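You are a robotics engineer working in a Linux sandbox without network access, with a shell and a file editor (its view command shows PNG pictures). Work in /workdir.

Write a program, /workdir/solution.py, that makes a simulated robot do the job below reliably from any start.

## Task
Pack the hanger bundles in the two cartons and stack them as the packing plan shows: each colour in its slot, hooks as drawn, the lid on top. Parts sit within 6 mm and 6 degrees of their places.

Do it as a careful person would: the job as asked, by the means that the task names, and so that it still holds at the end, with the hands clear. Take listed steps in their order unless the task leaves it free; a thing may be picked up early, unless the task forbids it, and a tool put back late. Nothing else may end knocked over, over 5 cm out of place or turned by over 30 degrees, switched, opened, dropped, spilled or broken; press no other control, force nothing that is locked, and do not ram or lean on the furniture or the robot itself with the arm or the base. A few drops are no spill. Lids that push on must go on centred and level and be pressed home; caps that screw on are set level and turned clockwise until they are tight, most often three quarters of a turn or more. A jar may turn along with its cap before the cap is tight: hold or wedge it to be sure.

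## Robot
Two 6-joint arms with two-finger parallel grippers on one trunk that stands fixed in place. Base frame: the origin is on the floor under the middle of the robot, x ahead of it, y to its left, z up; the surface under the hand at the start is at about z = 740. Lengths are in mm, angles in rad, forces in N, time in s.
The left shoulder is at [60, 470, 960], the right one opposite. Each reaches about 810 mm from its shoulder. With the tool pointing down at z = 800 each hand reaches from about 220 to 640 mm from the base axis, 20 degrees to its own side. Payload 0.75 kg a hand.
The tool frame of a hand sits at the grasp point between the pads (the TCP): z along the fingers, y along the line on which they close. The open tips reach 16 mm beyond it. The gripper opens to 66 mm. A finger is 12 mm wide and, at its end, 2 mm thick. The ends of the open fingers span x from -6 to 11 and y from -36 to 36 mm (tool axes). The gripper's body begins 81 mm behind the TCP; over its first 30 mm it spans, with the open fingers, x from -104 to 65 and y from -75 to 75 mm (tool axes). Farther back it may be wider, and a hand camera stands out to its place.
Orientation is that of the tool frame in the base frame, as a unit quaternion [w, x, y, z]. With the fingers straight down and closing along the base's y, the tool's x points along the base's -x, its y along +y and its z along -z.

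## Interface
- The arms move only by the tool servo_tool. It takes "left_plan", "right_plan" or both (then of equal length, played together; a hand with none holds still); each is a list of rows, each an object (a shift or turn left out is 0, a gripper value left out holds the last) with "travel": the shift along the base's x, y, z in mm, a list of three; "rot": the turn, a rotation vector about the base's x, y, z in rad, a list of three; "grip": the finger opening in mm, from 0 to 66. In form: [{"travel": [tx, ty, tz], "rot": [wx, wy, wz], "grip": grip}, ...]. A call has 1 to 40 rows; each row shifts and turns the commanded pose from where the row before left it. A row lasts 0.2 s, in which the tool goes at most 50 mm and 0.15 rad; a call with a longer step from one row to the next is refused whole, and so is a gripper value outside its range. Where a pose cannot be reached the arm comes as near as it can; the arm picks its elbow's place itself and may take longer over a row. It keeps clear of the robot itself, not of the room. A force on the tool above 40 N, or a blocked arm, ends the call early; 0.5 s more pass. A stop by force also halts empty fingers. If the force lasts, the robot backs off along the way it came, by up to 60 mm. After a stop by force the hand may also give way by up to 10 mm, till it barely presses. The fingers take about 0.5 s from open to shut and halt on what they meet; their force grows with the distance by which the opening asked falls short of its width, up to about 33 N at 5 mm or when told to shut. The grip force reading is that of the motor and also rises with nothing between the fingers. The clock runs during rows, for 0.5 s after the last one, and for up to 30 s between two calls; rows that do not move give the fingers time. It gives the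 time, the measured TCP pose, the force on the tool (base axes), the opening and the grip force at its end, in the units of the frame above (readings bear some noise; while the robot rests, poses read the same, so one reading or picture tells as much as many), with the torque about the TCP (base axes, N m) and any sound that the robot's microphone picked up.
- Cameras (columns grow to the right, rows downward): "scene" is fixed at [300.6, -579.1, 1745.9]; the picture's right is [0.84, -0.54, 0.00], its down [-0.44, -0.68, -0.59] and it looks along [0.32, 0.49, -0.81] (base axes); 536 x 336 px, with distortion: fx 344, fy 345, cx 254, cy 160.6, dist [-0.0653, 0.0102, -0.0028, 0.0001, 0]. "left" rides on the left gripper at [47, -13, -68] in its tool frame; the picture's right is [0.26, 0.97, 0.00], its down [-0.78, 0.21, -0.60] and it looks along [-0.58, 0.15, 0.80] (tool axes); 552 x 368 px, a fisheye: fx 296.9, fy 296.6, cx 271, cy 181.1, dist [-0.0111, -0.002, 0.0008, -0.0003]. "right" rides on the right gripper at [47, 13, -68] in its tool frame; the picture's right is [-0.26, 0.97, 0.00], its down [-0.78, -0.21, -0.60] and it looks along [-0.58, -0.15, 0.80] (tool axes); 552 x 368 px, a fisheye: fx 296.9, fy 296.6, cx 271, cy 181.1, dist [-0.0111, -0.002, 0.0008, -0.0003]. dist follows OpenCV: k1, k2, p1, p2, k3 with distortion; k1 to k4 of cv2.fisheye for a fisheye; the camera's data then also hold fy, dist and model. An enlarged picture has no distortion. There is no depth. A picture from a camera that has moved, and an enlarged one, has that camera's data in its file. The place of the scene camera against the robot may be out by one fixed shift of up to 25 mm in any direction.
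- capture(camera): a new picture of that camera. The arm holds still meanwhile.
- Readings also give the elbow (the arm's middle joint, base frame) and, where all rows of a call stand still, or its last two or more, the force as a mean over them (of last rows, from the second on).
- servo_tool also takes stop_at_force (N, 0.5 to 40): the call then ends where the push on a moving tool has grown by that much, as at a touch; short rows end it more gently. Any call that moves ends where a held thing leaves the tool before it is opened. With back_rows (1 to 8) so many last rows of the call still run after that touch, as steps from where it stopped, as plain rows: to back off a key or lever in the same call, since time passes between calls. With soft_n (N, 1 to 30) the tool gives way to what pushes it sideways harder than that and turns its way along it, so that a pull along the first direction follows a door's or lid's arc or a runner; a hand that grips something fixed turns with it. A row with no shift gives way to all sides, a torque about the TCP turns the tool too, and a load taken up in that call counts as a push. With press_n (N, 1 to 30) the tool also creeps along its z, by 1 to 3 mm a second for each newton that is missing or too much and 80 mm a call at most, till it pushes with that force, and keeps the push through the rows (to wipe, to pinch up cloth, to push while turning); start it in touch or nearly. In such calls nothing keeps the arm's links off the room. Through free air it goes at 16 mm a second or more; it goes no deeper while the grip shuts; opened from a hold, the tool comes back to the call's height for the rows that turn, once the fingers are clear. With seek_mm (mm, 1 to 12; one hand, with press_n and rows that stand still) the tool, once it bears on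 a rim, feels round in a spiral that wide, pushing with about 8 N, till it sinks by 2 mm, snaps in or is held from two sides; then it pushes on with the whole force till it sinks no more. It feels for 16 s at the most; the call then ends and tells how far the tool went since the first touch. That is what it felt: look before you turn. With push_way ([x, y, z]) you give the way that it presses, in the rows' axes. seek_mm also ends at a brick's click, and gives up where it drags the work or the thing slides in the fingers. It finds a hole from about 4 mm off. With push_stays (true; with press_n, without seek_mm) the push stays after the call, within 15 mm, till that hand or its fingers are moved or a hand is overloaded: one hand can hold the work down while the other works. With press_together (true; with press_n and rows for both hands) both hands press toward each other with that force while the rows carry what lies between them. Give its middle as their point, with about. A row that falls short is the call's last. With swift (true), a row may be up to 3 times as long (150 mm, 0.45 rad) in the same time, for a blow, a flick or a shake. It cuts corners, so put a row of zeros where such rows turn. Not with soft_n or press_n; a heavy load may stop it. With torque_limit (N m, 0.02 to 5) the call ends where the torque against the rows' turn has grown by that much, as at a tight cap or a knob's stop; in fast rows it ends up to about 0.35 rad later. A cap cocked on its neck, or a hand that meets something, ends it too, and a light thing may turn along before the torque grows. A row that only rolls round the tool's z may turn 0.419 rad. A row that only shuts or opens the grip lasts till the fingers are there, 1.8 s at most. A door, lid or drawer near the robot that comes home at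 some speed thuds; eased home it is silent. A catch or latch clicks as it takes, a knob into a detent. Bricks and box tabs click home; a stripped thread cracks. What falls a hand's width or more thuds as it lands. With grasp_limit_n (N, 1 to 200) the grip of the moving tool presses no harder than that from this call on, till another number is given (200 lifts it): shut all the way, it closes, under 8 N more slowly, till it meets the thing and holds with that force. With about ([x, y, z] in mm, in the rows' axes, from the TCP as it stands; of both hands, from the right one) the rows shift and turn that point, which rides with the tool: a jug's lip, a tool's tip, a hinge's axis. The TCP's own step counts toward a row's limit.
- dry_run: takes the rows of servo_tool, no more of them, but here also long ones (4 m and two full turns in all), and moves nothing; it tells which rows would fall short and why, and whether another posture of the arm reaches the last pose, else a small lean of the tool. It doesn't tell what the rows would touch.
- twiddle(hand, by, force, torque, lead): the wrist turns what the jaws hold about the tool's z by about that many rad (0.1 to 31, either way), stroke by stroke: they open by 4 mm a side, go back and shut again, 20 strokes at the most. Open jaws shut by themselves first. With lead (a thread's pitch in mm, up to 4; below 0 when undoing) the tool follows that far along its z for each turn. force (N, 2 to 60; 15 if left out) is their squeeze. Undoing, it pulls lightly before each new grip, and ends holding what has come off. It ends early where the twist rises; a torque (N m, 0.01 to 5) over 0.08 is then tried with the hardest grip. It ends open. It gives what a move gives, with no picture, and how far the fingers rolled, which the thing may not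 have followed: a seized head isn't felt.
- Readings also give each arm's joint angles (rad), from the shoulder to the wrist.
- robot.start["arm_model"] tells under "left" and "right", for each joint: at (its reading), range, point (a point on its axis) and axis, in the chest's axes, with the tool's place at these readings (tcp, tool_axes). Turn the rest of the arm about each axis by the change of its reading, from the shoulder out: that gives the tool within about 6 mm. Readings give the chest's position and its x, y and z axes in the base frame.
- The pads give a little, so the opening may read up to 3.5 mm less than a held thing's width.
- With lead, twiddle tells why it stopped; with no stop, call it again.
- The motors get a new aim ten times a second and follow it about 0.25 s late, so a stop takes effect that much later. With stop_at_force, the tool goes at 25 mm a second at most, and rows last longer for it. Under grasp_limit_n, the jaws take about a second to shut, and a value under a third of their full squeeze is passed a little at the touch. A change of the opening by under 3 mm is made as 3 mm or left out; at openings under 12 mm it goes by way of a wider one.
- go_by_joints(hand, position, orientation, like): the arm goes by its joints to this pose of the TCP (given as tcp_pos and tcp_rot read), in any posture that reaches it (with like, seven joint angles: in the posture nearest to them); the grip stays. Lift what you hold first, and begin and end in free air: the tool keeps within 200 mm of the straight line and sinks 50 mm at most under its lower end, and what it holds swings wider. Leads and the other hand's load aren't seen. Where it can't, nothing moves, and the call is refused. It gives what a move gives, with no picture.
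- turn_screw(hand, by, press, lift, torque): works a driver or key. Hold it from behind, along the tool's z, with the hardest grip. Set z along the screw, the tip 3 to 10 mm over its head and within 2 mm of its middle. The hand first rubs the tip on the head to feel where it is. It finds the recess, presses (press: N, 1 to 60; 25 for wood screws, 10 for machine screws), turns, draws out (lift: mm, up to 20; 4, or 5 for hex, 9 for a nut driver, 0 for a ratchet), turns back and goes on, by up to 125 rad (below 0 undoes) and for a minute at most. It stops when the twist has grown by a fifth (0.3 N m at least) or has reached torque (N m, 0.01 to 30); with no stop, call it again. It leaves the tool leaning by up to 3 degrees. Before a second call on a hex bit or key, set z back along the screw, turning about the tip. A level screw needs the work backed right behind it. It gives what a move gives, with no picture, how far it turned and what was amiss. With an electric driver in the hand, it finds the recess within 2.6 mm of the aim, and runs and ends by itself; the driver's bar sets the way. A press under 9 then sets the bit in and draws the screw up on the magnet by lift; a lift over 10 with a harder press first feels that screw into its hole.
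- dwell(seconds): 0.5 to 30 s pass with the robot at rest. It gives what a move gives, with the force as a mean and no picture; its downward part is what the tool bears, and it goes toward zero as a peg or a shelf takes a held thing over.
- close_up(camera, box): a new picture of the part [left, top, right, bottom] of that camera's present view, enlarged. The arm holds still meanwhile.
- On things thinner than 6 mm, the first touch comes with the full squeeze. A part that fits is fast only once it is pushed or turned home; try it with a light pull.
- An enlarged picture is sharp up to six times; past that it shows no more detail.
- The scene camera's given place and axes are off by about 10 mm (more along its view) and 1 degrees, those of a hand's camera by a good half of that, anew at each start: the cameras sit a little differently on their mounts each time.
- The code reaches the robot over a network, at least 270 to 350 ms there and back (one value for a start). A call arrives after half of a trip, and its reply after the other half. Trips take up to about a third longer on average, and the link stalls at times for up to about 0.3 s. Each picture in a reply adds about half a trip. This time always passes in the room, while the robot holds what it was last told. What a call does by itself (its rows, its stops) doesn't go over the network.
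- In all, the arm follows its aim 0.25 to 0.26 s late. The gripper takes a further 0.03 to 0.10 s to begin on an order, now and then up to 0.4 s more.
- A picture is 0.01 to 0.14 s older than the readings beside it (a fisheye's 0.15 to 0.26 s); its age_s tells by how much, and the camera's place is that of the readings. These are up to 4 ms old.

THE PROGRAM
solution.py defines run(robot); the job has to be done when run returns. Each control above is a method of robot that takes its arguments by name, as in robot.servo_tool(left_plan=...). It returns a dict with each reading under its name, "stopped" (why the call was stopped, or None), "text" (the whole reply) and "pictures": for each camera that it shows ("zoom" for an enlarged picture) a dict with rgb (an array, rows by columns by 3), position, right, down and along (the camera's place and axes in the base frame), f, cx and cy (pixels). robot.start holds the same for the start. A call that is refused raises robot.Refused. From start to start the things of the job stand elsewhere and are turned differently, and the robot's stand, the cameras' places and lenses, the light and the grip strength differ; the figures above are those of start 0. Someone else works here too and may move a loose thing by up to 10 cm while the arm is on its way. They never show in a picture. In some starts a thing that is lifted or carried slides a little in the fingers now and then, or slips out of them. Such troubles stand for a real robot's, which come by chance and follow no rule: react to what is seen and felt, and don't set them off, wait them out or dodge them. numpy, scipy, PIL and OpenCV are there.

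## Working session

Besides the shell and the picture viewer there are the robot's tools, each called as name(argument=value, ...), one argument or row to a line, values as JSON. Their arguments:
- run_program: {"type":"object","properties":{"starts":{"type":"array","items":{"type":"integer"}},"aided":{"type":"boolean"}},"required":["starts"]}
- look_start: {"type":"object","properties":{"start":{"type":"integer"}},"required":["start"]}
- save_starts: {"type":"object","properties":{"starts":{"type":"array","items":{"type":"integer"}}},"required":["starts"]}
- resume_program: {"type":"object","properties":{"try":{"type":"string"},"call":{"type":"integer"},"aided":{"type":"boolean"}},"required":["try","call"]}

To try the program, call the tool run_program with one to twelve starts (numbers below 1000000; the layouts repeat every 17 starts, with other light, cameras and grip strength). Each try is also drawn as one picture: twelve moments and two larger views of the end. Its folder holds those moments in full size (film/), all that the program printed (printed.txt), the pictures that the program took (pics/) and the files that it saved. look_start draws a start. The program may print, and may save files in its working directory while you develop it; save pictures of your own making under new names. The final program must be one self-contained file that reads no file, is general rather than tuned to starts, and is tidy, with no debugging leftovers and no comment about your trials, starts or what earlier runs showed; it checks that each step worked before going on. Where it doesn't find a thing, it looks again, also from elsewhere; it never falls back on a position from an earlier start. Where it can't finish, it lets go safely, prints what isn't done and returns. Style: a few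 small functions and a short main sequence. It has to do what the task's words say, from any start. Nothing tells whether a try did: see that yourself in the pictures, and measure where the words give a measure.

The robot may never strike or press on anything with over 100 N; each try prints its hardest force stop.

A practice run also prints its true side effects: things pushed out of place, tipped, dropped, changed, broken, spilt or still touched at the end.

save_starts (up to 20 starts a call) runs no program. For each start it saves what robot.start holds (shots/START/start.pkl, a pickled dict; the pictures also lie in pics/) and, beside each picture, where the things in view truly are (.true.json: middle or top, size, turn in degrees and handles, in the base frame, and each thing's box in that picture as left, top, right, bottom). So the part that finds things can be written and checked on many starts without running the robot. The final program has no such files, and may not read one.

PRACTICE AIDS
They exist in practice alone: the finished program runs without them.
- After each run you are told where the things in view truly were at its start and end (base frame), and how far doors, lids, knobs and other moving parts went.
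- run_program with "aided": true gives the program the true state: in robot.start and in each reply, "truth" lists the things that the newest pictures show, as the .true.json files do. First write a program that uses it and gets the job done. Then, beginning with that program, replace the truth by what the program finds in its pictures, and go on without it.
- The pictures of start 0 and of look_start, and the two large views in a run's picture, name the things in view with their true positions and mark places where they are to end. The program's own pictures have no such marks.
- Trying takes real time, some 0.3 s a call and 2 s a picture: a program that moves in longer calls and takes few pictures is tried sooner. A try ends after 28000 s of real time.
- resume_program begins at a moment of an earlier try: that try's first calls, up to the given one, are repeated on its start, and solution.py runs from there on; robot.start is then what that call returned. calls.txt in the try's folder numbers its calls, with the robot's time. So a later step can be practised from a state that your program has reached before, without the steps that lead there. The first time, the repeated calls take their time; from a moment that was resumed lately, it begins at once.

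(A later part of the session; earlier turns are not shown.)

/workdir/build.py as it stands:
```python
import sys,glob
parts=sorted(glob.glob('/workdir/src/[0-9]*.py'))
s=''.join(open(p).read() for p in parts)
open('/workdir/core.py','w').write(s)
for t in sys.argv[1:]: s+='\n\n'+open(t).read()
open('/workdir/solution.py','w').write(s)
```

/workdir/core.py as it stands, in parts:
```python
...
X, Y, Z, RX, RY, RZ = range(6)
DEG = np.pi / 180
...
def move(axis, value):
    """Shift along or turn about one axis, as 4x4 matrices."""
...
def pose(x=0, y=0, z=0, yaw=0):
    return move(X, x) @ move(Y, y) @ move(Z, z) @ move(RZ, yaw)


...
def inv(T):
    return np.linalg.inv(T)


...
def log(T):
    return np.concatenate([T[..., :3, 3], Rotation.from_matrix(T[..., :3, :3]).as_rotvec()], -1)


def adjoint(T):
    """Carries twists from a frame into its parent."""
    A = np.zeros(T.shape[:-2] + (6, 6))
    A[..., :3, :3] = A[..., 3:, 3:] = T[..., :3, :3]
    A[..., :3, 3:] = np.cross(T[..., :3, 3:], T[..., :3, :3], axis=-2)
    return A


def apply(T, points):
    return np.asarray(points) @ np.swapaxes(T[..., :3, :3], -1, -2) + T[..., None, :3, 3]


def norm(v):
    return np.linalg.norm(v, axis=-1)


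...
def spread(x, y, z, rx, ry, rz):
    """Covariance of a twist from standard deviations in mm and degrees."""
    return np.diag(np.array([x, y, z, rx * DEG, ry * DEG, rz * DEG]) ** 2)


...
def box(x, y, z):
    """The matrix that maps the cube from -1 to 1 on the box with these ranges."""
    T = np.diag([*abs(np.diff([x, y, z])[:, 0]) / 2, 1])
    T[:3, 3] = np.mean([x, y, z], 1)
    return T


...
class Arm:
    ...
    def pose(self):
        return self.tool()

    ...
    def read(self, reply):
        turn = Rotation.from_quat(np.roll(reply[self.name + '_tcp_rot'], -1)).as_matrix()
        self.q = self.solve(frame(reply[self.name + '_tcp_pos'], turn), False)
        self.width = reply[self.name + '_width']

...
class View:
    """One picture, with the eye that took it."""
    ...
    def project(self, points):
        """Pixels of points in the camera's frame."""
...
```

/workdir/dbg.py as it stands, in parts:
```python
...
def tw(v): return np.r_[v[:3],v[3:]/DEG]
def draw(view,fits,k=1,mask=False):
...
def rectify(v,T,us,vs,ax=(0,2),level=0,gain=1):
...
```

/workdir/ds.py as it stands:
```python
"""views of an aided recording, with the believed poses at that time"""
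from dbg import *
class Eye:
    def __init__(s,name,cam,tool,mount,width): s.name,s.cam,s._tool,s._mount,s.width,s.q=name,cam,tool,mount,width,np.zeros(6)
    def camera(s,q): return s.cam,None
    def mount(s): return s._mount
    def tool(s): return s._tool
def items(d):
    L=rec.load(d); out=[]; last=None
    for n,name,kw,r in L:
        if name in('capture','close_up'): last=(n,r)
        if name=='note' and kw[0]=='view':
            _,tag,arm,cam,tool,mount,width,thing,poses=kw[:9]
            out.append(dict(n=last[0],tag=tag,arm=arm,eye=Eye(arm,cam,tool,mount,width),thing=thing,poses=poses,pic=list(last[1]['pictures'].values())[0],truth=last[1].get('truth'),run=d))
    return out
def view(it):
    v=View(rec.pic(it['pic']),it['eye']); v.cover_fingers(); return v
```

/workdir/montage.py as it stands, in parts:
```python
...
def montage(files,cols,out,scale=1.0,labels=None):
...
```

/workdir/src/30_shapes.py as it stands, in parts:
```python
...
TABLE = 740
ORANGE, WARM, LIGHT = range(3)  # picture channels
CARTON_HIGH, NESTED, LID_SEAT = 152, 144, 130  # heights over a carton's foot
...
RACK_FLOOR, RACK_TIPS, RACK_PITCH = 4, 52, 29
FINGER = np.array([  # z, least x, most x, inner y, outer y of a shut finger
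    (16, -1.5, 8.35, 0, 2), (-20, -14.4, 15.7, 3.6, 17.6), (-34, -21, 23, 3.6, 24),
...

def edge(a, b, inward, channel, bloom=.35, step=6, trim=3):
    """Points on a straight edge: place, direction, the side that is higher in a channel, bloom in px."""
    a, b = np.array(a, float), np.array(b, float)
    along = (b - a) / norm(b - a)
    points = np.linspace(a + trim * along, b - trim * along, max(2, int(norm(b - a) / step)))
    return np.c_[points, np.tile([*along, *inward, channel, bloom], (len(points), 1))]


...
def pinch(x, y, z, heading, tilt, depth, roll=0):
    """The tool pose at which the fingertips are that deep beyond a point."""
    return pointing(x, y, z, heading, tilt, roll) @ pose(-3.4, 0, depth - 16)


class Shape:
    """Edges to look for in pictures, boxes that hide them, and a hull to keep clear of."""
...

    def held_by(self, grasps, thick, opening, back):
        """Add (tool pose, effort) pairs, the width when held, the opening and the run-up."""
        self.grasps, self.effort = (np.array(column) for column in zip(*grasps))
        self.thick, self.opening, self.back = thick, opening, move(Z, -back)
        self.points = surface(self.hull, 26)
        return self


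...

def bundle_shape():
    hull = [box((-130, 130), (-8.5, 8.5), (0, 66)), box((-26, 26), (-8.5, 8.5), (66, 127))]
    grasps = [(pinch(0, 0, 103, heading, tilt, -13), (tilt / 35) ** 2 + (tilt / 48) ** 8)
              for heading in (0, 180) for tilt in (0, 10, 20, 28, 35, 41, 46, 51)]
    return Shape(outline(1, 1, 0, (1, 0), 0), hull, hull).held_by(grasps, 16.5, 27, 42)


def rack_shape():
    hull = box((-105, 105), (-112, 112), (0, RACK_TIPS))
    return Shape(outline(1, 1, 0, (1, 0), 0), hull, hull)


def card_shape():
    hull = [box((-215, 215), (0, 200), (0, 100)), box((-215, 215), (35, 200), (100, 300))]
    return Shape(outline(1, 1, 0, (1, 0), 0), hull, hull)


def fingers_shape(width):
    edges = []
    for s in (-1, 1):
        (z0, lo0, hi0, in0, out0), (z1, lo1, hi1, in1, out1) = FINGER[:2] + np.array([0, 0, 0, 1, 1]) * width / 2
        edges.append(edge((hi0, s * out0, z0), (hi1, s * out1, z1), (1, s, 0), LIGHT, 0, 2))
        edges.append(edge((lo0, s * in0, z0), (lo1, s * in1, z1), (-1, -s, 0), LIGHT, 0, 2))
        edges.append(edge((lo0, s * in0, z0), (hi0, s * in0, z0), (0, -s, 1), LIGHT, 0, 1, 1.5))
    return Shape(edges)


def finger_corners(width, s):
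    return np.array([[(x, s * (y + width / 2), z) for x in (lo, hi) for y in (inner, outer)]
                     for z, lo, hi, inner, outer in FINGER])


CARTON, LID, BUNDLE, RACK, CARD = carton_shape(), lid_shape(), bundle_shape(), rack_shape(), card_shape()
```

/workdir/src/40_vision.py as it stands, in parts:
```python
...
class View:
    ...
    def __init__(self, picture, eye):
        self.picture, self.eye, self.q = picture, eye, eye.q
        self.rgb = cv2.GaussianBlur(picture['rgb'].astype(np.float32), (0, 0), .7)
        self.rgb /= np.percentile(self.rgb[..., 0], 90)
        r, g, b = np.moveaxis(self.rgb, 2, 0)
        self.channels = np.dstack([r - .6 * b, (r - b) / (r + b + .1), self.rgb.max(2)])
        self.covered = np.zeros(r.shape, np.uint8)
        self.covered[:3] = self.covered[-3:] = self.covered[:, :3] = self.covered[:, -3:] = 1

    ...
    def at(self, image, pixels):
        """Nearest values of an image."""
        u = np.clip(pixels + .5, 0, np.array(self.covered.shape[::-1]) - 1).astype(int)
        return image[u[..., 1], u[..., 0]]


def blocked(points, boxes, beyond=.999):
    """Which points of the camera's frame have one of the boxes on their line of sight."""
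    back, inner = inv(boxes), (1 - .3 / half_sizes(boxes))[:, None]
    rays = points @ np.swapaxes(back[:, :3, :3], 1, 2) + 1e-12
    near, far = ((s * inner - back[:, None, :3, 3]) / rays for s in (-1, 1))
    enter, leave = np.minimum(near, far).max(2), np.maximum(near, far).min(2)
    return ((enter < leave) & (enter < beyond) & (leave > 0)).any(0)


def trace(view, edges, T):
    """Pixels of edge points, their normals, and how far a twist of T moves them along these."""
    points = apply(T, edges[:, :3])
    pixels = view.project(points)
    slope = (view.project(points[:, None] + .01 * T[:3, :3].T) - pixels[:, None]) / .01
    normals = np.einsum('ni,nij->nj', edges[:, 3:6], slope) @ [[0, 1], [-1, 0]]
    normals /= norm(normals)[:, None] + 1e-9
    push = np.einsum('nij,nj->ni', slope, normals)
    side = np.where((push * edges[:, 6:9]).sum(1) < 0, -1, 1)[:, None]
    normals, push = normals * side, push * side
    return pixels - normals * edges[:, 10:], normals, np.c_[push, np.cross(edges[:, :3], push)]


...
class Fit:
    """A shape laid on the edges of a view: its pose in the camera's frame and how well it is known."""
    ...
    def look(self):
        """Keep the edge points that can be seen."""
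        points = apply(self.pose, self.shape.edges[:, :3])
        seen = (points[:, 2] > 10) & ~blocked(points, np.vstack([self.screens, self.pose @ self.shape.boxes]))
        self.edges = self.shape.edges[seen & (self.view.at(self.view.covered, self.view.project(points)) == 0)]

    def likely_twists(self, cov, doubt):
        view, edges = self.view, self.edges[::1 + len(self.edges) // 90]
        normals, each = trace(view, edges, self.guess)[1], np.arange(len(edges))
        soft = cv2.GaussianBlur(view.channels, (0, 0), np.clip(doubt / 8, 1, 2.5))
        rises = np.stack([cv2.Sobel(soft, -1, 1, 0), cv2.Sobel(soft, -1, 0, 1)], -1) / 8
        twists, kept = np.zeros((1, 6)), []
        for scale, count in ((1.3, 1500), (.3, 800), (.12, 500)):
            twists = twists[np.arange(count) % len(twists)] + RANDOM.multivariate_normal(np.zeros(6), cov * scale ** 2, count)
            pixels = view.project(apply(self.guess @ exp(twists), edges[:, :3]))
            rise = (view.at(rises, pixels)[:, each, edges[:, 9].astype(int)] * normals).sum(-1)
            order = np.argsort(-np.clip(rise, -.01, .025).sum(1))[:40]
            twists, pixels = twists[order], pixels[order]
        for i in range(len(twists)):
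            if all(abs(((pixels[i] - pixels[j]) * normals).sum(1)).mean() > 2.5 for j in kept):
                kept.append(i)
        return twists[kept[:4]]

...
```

View /workdir/v/m.png

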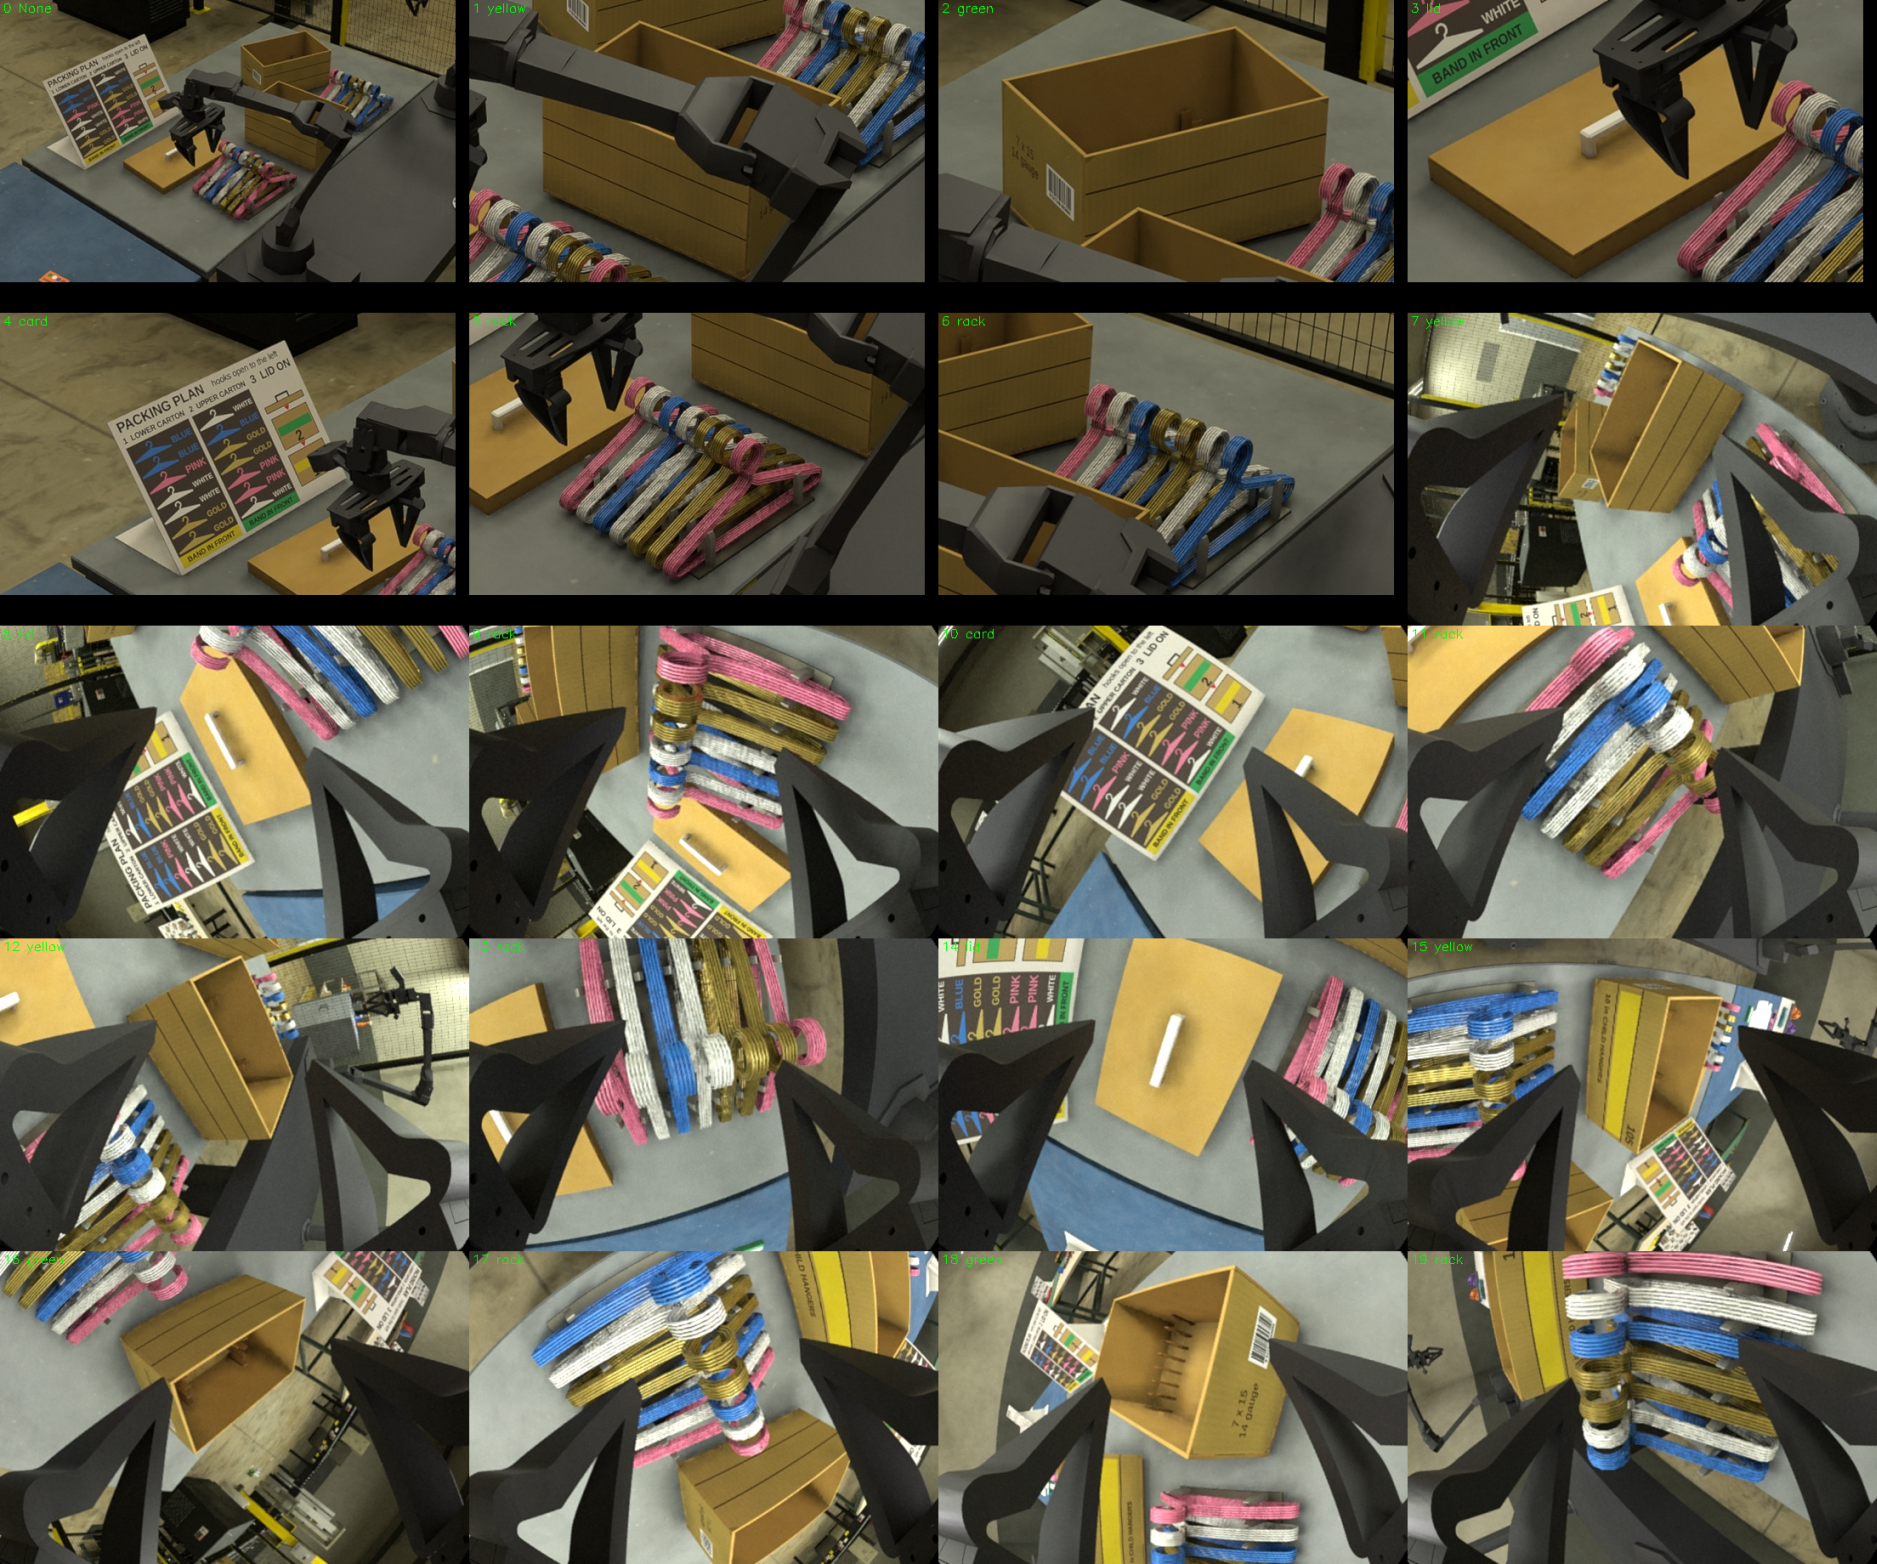

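```bash
cd /workdir && export OMP_NUM_THREADS=1 && cat > t16.py <<'E'
from ds import *
from scipy.optimize import least_squares
I=items('runs/012_start18')
def px(i,x,y): return (np.array([x,y])/0.85-[552*(i%4),368*(i//4)])
obs=[(10,(1156,860),(-1,0)),(10,(1266,695),(1,0)),(8,(254,860),(-1,0)),(8,(148,913),(-1,1)),(8,(172,712),(1,0)),(9,(649,841),(1,0)),(15,(1680,1116),(-1,0)),(15,(1624,1163),(1,0)),(15,(1686,1226),(1,1)),(15,(1737,1174),(-1,1)),(16,(312,1273),(1,0))]
V={i:view(I[i]) for i in (8,9,10,15,16,14)}
def face(p): return pose(p[0],p[1],p[2],p[3])@move(RX,-p[4])
def res(p): return np.concatenate([V[i].project(apply(inv(V[i].pose())@face(p),[(s*p[5],0,t*p[6])]))[0]-px(i,*u) for i,u,(s,t) in obs])
r=least_squares(res,[790,270,740,-1.57,.4,200,280],loss='soft_l1'); print(r.x,np.degrees(r.x[3:5]),r.fun)
us=np.arange(-190,190,.5); vs=np.arange(270,-10,-.5)
ims=[rectify(V[i],face(r.x),us,vs) for i in (10,8)]
cv2.imwrite('v/m.png',np.hstack(ims))
E
python3 t16.py
```

```text
[839.3  264.72 740.9   -1.57   0.33 208.42 282.73] [-90.16  18.79] [  0.14  -0.63  -2.02   2.38   0.32  -0.17  -1.62   4.18  -1.01  -1.55   0.61  -1.69  11.24   1.14   2.41   0.35  -2.42   0.15  -4.26 -13.74  -0.55  -0.47]
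```

View /workdir/v/m.png

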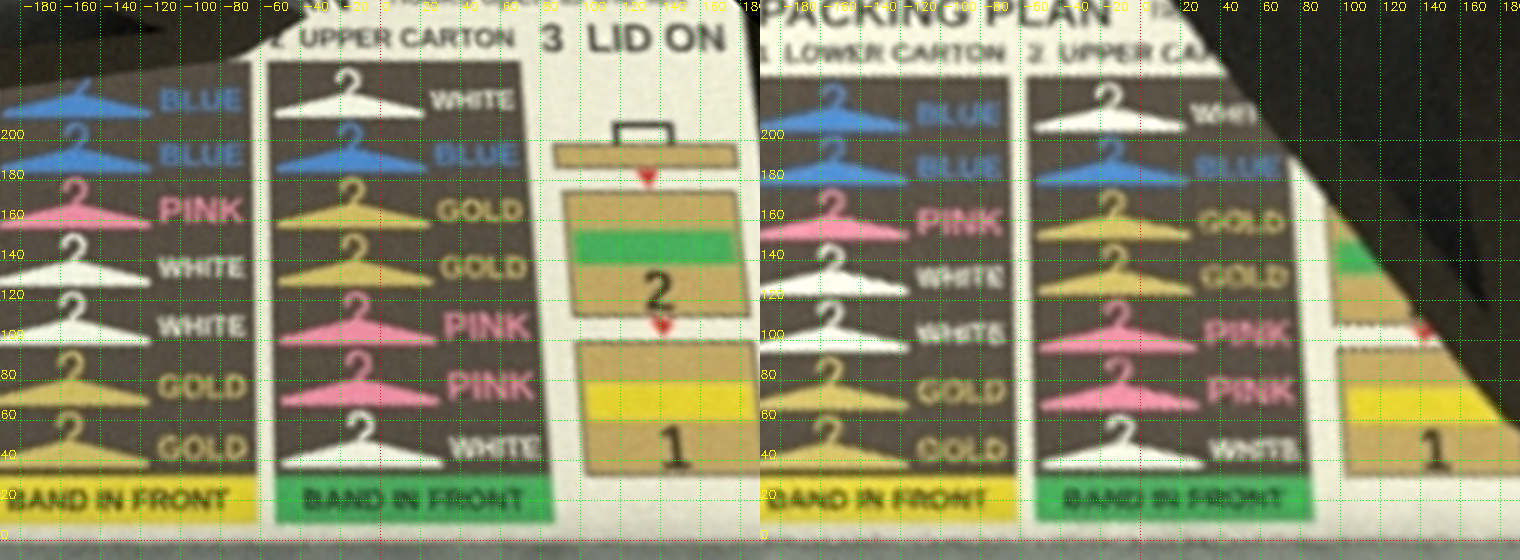

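```bash
cd /workdir && export OMP_NUM_THREADS=1 && cat >> t16.py <<'E'
def back(i,x,y): return V[i].project(apply(inv(V[i].pose())@face(r.x),[(-190+x/2,0,270-y/2)]))[0]
o2=[(10,267,63,0,1),(10,519,61,1,1),(10,276,522,0,0),(10,555,522,1,0),(10,251,61,2,1),(10,257,522,2,0),(8,266,77,0,1),(8,275,520,0,0),(8,554,520,1,0),(8,250,76,2,1),(8,257,520,2,0)]
o2=[(i,back(i,x,y),a,b) for i,x,y,a,b in o2]
def res2(p): return np.concatenate([V[i].project(apply(inv(V[i].pose())@face(p),[(p[7+a],0,p[10+b])]))[0]-u for i,u,a,b in o2]+[res(p)[[0,1,2,3,4,5,6,7,10,11]]*.5,[p[2]-741]])
r2=least_squares(res2,[*r.x,-52,86,-62,9,260],loss='soft_l1'); print(r2.x,np.degrees(r2.x[3:5]),r2.fun)
us=np.arange(-225,225,.6); vs=np.arange(330,-10,-.6)
V[4]=View(rec.pic(I[4]['pic']),I[4]['eye'])
ims=[rectify(V[i],face(r2.x),us,vs) for i in (10,8)]
cv2.imwrite('v/m.png',np.hstack(ims))
E
python3 t16.py
```

```text
[839.3  264.72 740.9   -1.57   0.33 208.42 282.73] [-90.16  18.79] [  0.14  -0.63  -2.02   2.38   0.32  -0.17  -1.62   4.18  -1.01  -1.55   0.61  -1.69  11.24   1.14   2.41   0.35  -2.42   0.15  -4.26 -13.74  -0.55  -0.47]
[837.43 263.44 741.31  -1.57   0.52 210.42 299.73 -53.55  85.73 -62.57   9.88 248.61] [-89.99  29.85] [-0.41 -0.29  0.24 -0.17 -0.26  0.01 -0.44  0.03  0.03  0.19 -0.09 -0.22  0.02 -0.08  0.2  -0.25  0.2  -0.06  0.31 -0.03  0.21 -0.24  0.2   0.19 -0.44  0.52  0.47  0.07 -0.13 -0.33 -0.23
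 -1.36  0.31]
```

View /workdir/v/m.png

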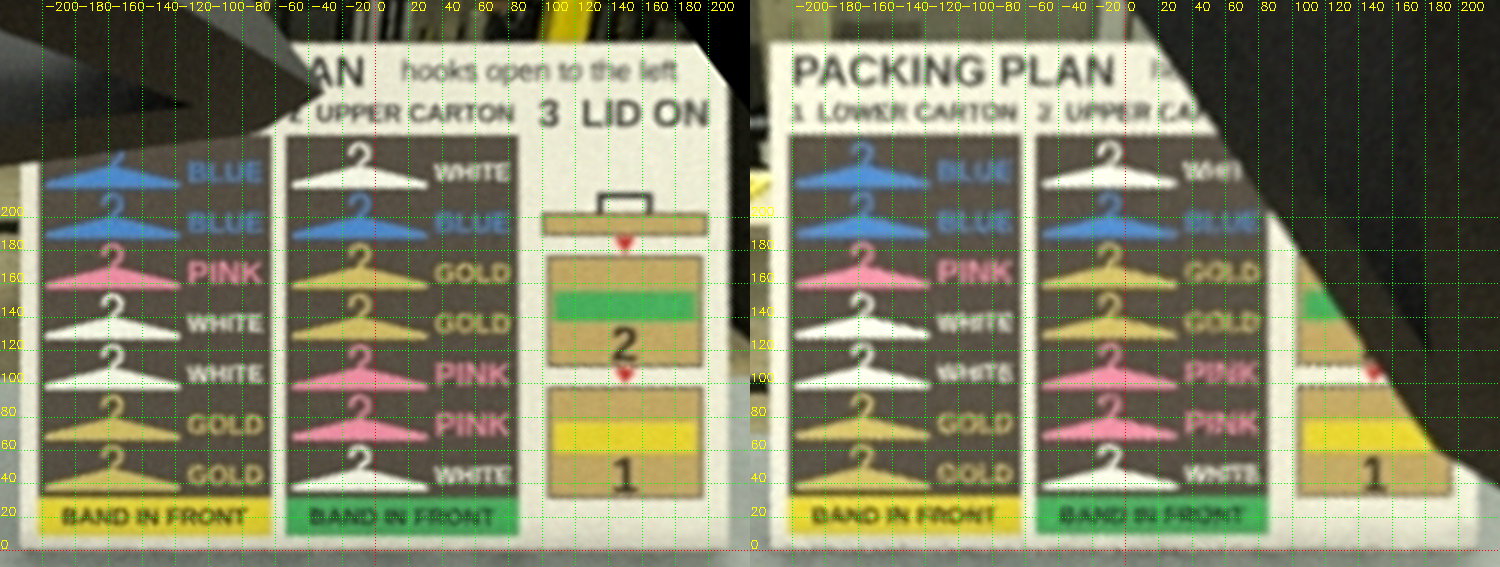

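```bash
cd /workdir && export OMP_NUM_THREADS=1
python3 - <<'E'
import re
p='src/30_shapes.py'; s=open(p).read()
s=s.replace("ORANGE, WARM, LIGHT = range(3)  # picture channels","ORANGE, WARM, LIGHT, BLUE, PINK, GOLD, WHITE, OWN = range(8)  # picture channels")
s=s.replace('''def edge(a, b, inward, channel, bloom=.35, step=6, trim=3):
    """Points on a straight edge: place, direction, the side that is higher in a channel, bloom in px."""''','''def edge(a, b, inward, channel, bloom=.35, step=6, trim=3, radius=0):
    """Points on a straight edge: place, direction, the side that is higher in a channel, bloom in px, radius."""''')
s=s.replace("[*along, *inward, channel, bloom]","[*along, *inward, channel, bloom, radius]")
a=s.index('def bundle_shape'); b=s.index('def fingers_shape')
s=s[:a]+'''def bundle_shape():
    half = [(0, 72), (10, 65.5), (119, 26.3), (126, 18), (124, 9), (115, 4.5), (0, 4.5)]
    hook = [(0, 72), (0, 83), (15, 90)] + [(20 * np.cos(a), 103 + 20 * np.sin(a)) for a in np.linspace(-5, 189, 8) * DEG]
    edges, boxes = [], []
    for line in (half, np.multiply(half, (-1, 1)), hook):
        for (x0, z0), (x1, z1) in zip(line, line[1:]):
            lines = [(y, s, LIGHT, 1.15) for y in 3.4 * np.arange(-2, 3) for s in (-1, 1) if s * y > -6]
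            lines += [(6.8 * s, -s, OWN, 1.5) for s in (-1, 1)]
            edges += [edge((x0, y, z0), (x1, y, z1), (0, s, 0), channel, 0, 14 if channel == LIGHT else 7, 2.5, radius)
                      for y, s, channel, radius in lines]
            boxes.append(pose(x0, 0, z0) @ move(RY, np.arctan2(z0 - z1, x1 - x0))
                         @ box((0, np.hypot(x1 - x0, z1 - z0)), (-8.3, 8.3), (-.4, .4)))
    for x, z, radius, inwards in ((0, 103, 21.2, ((1, 0, 0), (-1, 0, 0))), (115, 16, 12.3, ((-1, 0, 0),)),
                                  (-115, 16, 12.3, ((1, 0, 0),))):
        edges += [edge((x, -8, z), (x, 8, z), inward, OWN, 0, 3, 1.2, radius) for inward in inwards]
    hull = [box((-130, 130), (-8.5, 8.5), (0, 66)), box((-26, 26), (-8.5, 8.5), (66, 127))]
    grasps = [(pinch(0, 0, 103, heading, tilt, -13), (tilt / 35) ** 2 + (tilt / 48) ** 8)
              for heading in (0, 180) for tilt in (0, 10, 20, 28, 35, 41, 46, 51)]
    return Shape(edges, boxes, hull).held_by(grasps, 16.5, 27, 42)


def rack_shape():
    teeth = [box((x - 6, x + 6), (y - 2, y + 2), (0, RACK_TIPS)) for x in (-78, 78) for y in (np.arange(8) - 3.5) * RACK_PITCH]
    return Shape([np.zeros((0, 12))], teeth, box((-105, 105), (-112, 112), (0, RACK_TIPS)))


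def card_shape():
    def rectangle(left, right, low, high, s):
        return [edge((x, 0, low), (x, 0, high), (t * s, 0, 0), WHITE, 0, 9) for x, t in ((left, 1), (right, -1))] + [
            edge((left, 0, z), (right, 0, z), (0, 0, t * s), WHITE, 0, 9) for z, t in ((low, 1), (high, -1))]

    edges = rectangle(-211, 211, 0, 303, 1) + rectangle(-202, -62.5, 10, 249, -1) + rectangle(-53.5, 86, 10, 249, -1)
    edges += rectangle(103, 196, 32, 98, -1) + rectangle(103, 196, 110, 176, -1)
    sheet = Shape(edges, box((-211, 211), (0, 2), (0, 303)), box((-215, 215), (-2, 110), (0, 305)))
    return sheet.placed(CARD_LEAN)


'''+s[b:]
s=s.replace('''    def held_by(''','''    def placed(self, T, colour=LIGHT):
        """The shape in a parent frame, with its own colour known."""
        edges = self.edges.copy()
        edges[:, :9] = (edges[:, :9].reshape(-1, 3) @ T[:3, :3].T).reshape(-1, 9)
        edges[:, :3] += T[:3, 3]
        edges[edges[:, 9] == OWN, 9] = colour
        return Shape([edges], T @ self.boxes, T @ self.hull)

    def held_by(''')
s=s.replace("FINGER = np.array","CARD_LEAN = move(RX, -30 * DEG)\nFINGER = np.array")
open(p,'w').write(s)
p='src/40_vision.py'; s=open(p).read()
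s=s.replace("self.channels = np.dstack([r - .6 * b, (r - b) / (r + b + .1), self.rgb.max(2)])","""self.channels = np.dstack([r - .6 * b, (r - b) / (r + b + .1), self.rgb.max(2), (b - r) / (r + b + .1),
                                   (r + b - 2 * g) / (r + g + .1), (g - b) / (g + b + .1), self.rgb.min(2)])""")
s=s.replace("edges[:, 10:]","edges[:, 10:11]")
s=s.replace("def blocked(points, boxes, beyond=.999):","def blocked(points, boxes):").replace("(enter < beyond)","(enter < 1 - 2 / norm(points))")
a=s.index("        points = apply(self.pose, self.shape.edges"); b=s.index("    def likely_twists")
s=s[:a]+'''        edges = self.shape.edges.copy()
        sides = np.cross(edges[:, :3] - inv(self.pose)[:3, 3], edges[:, 3:6])
        sides *= (np.sign((sides * edges[:, 6:9]).sum(1)) / norm(sides))[:, None]
        edges[:, :3] -= sides * edges[:, 11:]
        points = apply(self.pose, edges[:, :3])
        sharp = (edges[:, 11] == 0) | (edges[:, 11] > 1.3) | (norm(points) < .85 * self.view.picture['f'])
        self.edges = edges[sharp & self.shows(edges[:, :3])]

    def shows(self, points):
        points = apply(self.pose, points)
        seen = (points[:, 2] > 10) & (self.view.at(self.view.covered, self.view.project(points)) == 0)
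        seen[seen] = ~blocked(points[seen], np.vstack([self.screens, self.pose @ self.shape.boxes]))
        return seen

'''+s[b:]
open(p,'w').write(s)
E
python3 build.py
cat > t17.py <<'E'
from ds import *
CH=dict(blue=BLUE,pink=PINK,gold=GOLD,white=WHITE)
def shp(n): return BUNDLE if n.split()[0] in CH and ' ' in n else RACK if 'rack' in n else CARTON if n in('yellow','green') else LID if n=='lid' else None
def row(it,side,known=True):
    P=it['poses']; R=P['rack%d'%(side=='R')]; parts=[RACK]; names=[]
    for n,T in P.items():
        if shp(n) is BUNDLE and abs((inv(R)@T)[0,3])<20 and abs((inv(R)@T)[2,3]-4)<3 and abs((inv(R)@T)[1,3])<100: parts.append(BUNDLE.placed(inv(R)@T,CH[n.split()[0]] if known else LIGHT)); names.append(n)
    return R,Shape([p.edges for p in parts],np.vstack([p.boxes for p in parts])),names
def screens(it,v,skip): return np.vstack([inv(v.pose())@T@shp(n).boxes for n,T in it['poses'].items() if shp(n) and n not in skip])
if __name__=='__main__':
  I=items('runs/012_start'+sys.argv[1]) if 0 else items('runs/012_start18'); ims=[]
  for it in I:
    if it['thing']=='rack' and it['tag']=='survey':
        v=view(it); side='LR'[it['arm']=='right']; R,S,names=row(it,side); t=time.time()
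        f=Fit(v,S,inv(v.pose())@R,spread(4,4,3,1,1,1.5),screens(it,v,names+['rack%d'%(side=='R')]))
        print(len(f.edges),f'{f.share:.2f}',tw(log(inv(f.guess)@f.pose)),f'{time.time()-t:.2f}s'); ims.append(draw(v,[f],2))
  montage(ims[:4],2,'v/m.png',.85)
E
python3 t17.py
```

```text
1435 0.40 [-0.22 -2.18  3.18 -0.49  0.55 -0.48] 0.61s
1742 0.43 [ 0.37 -0.46  1.53 -0.32  0.75 -0.41] 0.43s
1763 0.43 [ 1.71 -0.15  0.62 -0.57 -0.17  0.16] 0.45s
1708 0.42 [ 0.15  0.11  2.74 -1.6   0.12  0.2 ] 0.43s
2210 0.40 [ 4.28  1.55  2.24 -0.63 -0.45  0.35] 0.50s
1581 0.42 [-0.78  0.95  0.38 -0.68 -0.47 -0.01] 0.42s
```

View /workdir/v/m.png

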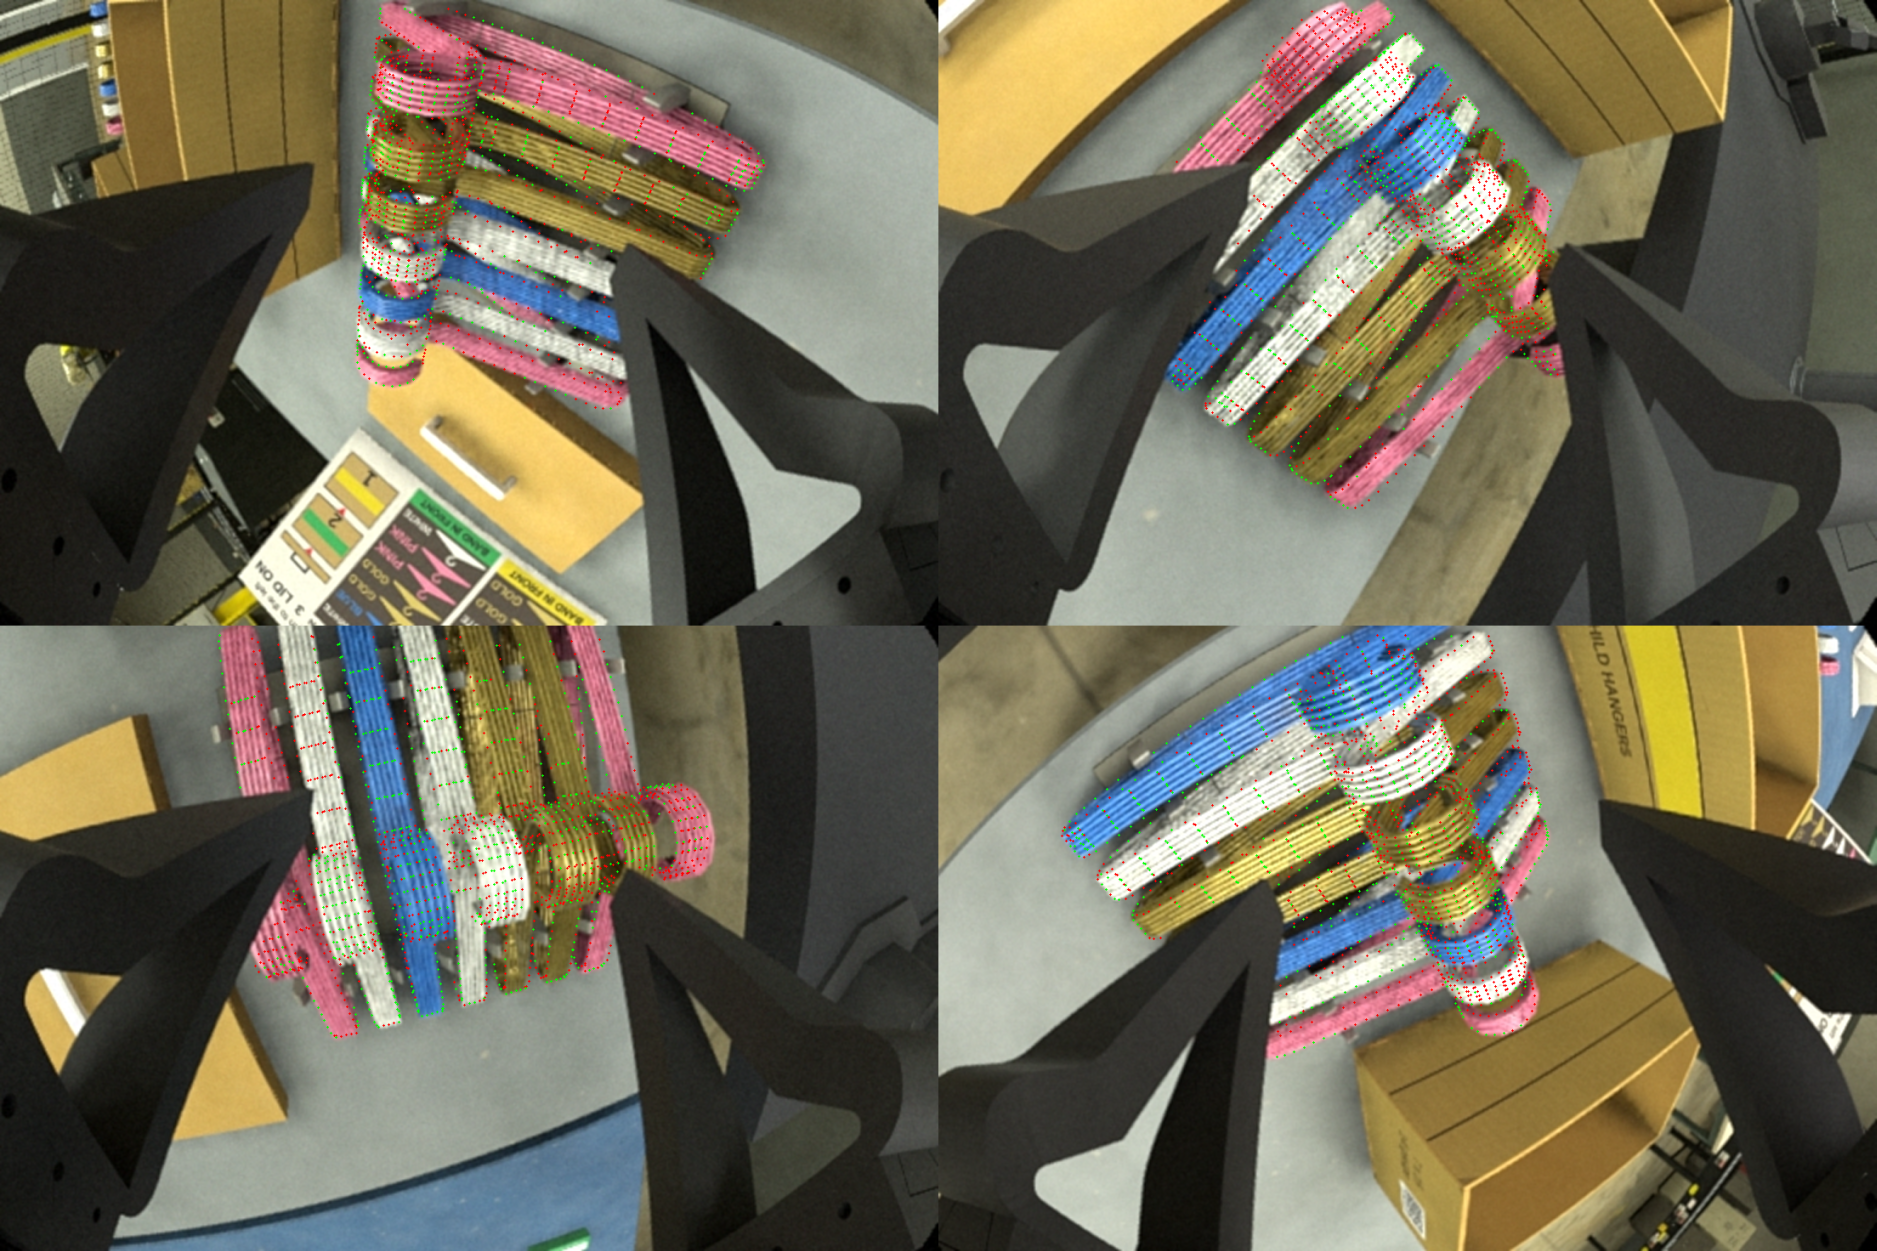

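```bash
cd /workdir && export OMP_NUM_THREADS=1 && cat > t18.py <<'E'
from t17 import *
ims=[]
for d in ('14','3','4'):
  I=[it for it in items('runs/011_start'+d) if it['tag']=='held' and shp(it['thing']) is BUNDLE]
  for it in I[::5]:
    v=view(it); n=it['thing']; S=BUNDLE.placed(np.eye(4),CH[n.split()[0]]); A=adjoint(pose(z=118))
    f=Fit(v,S,inv(v.pose())@it['poses'][n],A@spread(2,.7,2,.5,2,.5)@A.T)
    print(n,len(f.edges),f'{f.share:.2f}',tw(log(pose(z=-118)@inv(f.guess)@f.pose@pose(z=118))))
    ims.append(draw(v,[f],3)[:690,440:1060] if it['arm']=='left' else draw(v,[f],3)[:690,520:1140])
montage(ims[:6],3,'v/m.png',1)
E
python3 t18.py
```

```text
blue R0 216 0.34 [-0.99 -0.39  0.62  0.19 -0.59 -0.34]
gold R2 224 0.37 [-1.78  0.28  1.53  0.16 -0.16  0.13]
gold L2 124 0.65 [ 2.97 -0.07 -0.14 -0.01 -0.75  0.14]
gold R3 172 0.53 [ 1.4   0.55  0.34 -0.29 -0.16 -0.35]
blue R4 167 0.54 [ 2.72  0.76  1.7   0.46 -0.38  0.2 ]
gold L2 199 0.37 [-1.87  0.49  1.77 -0.09  1.14  0.17]
blue R0 151 0.39 [-0.32 -0.84  0.82 -0.09  0.52  0.14]
gold R2 170 0.50 [-1.83 -0.01 -0.86 -0.16  0.99 -0.07]
gold L2 204 0.35 [ 1.02  0.17  0.88  0.12 -0.12  0.26]
```

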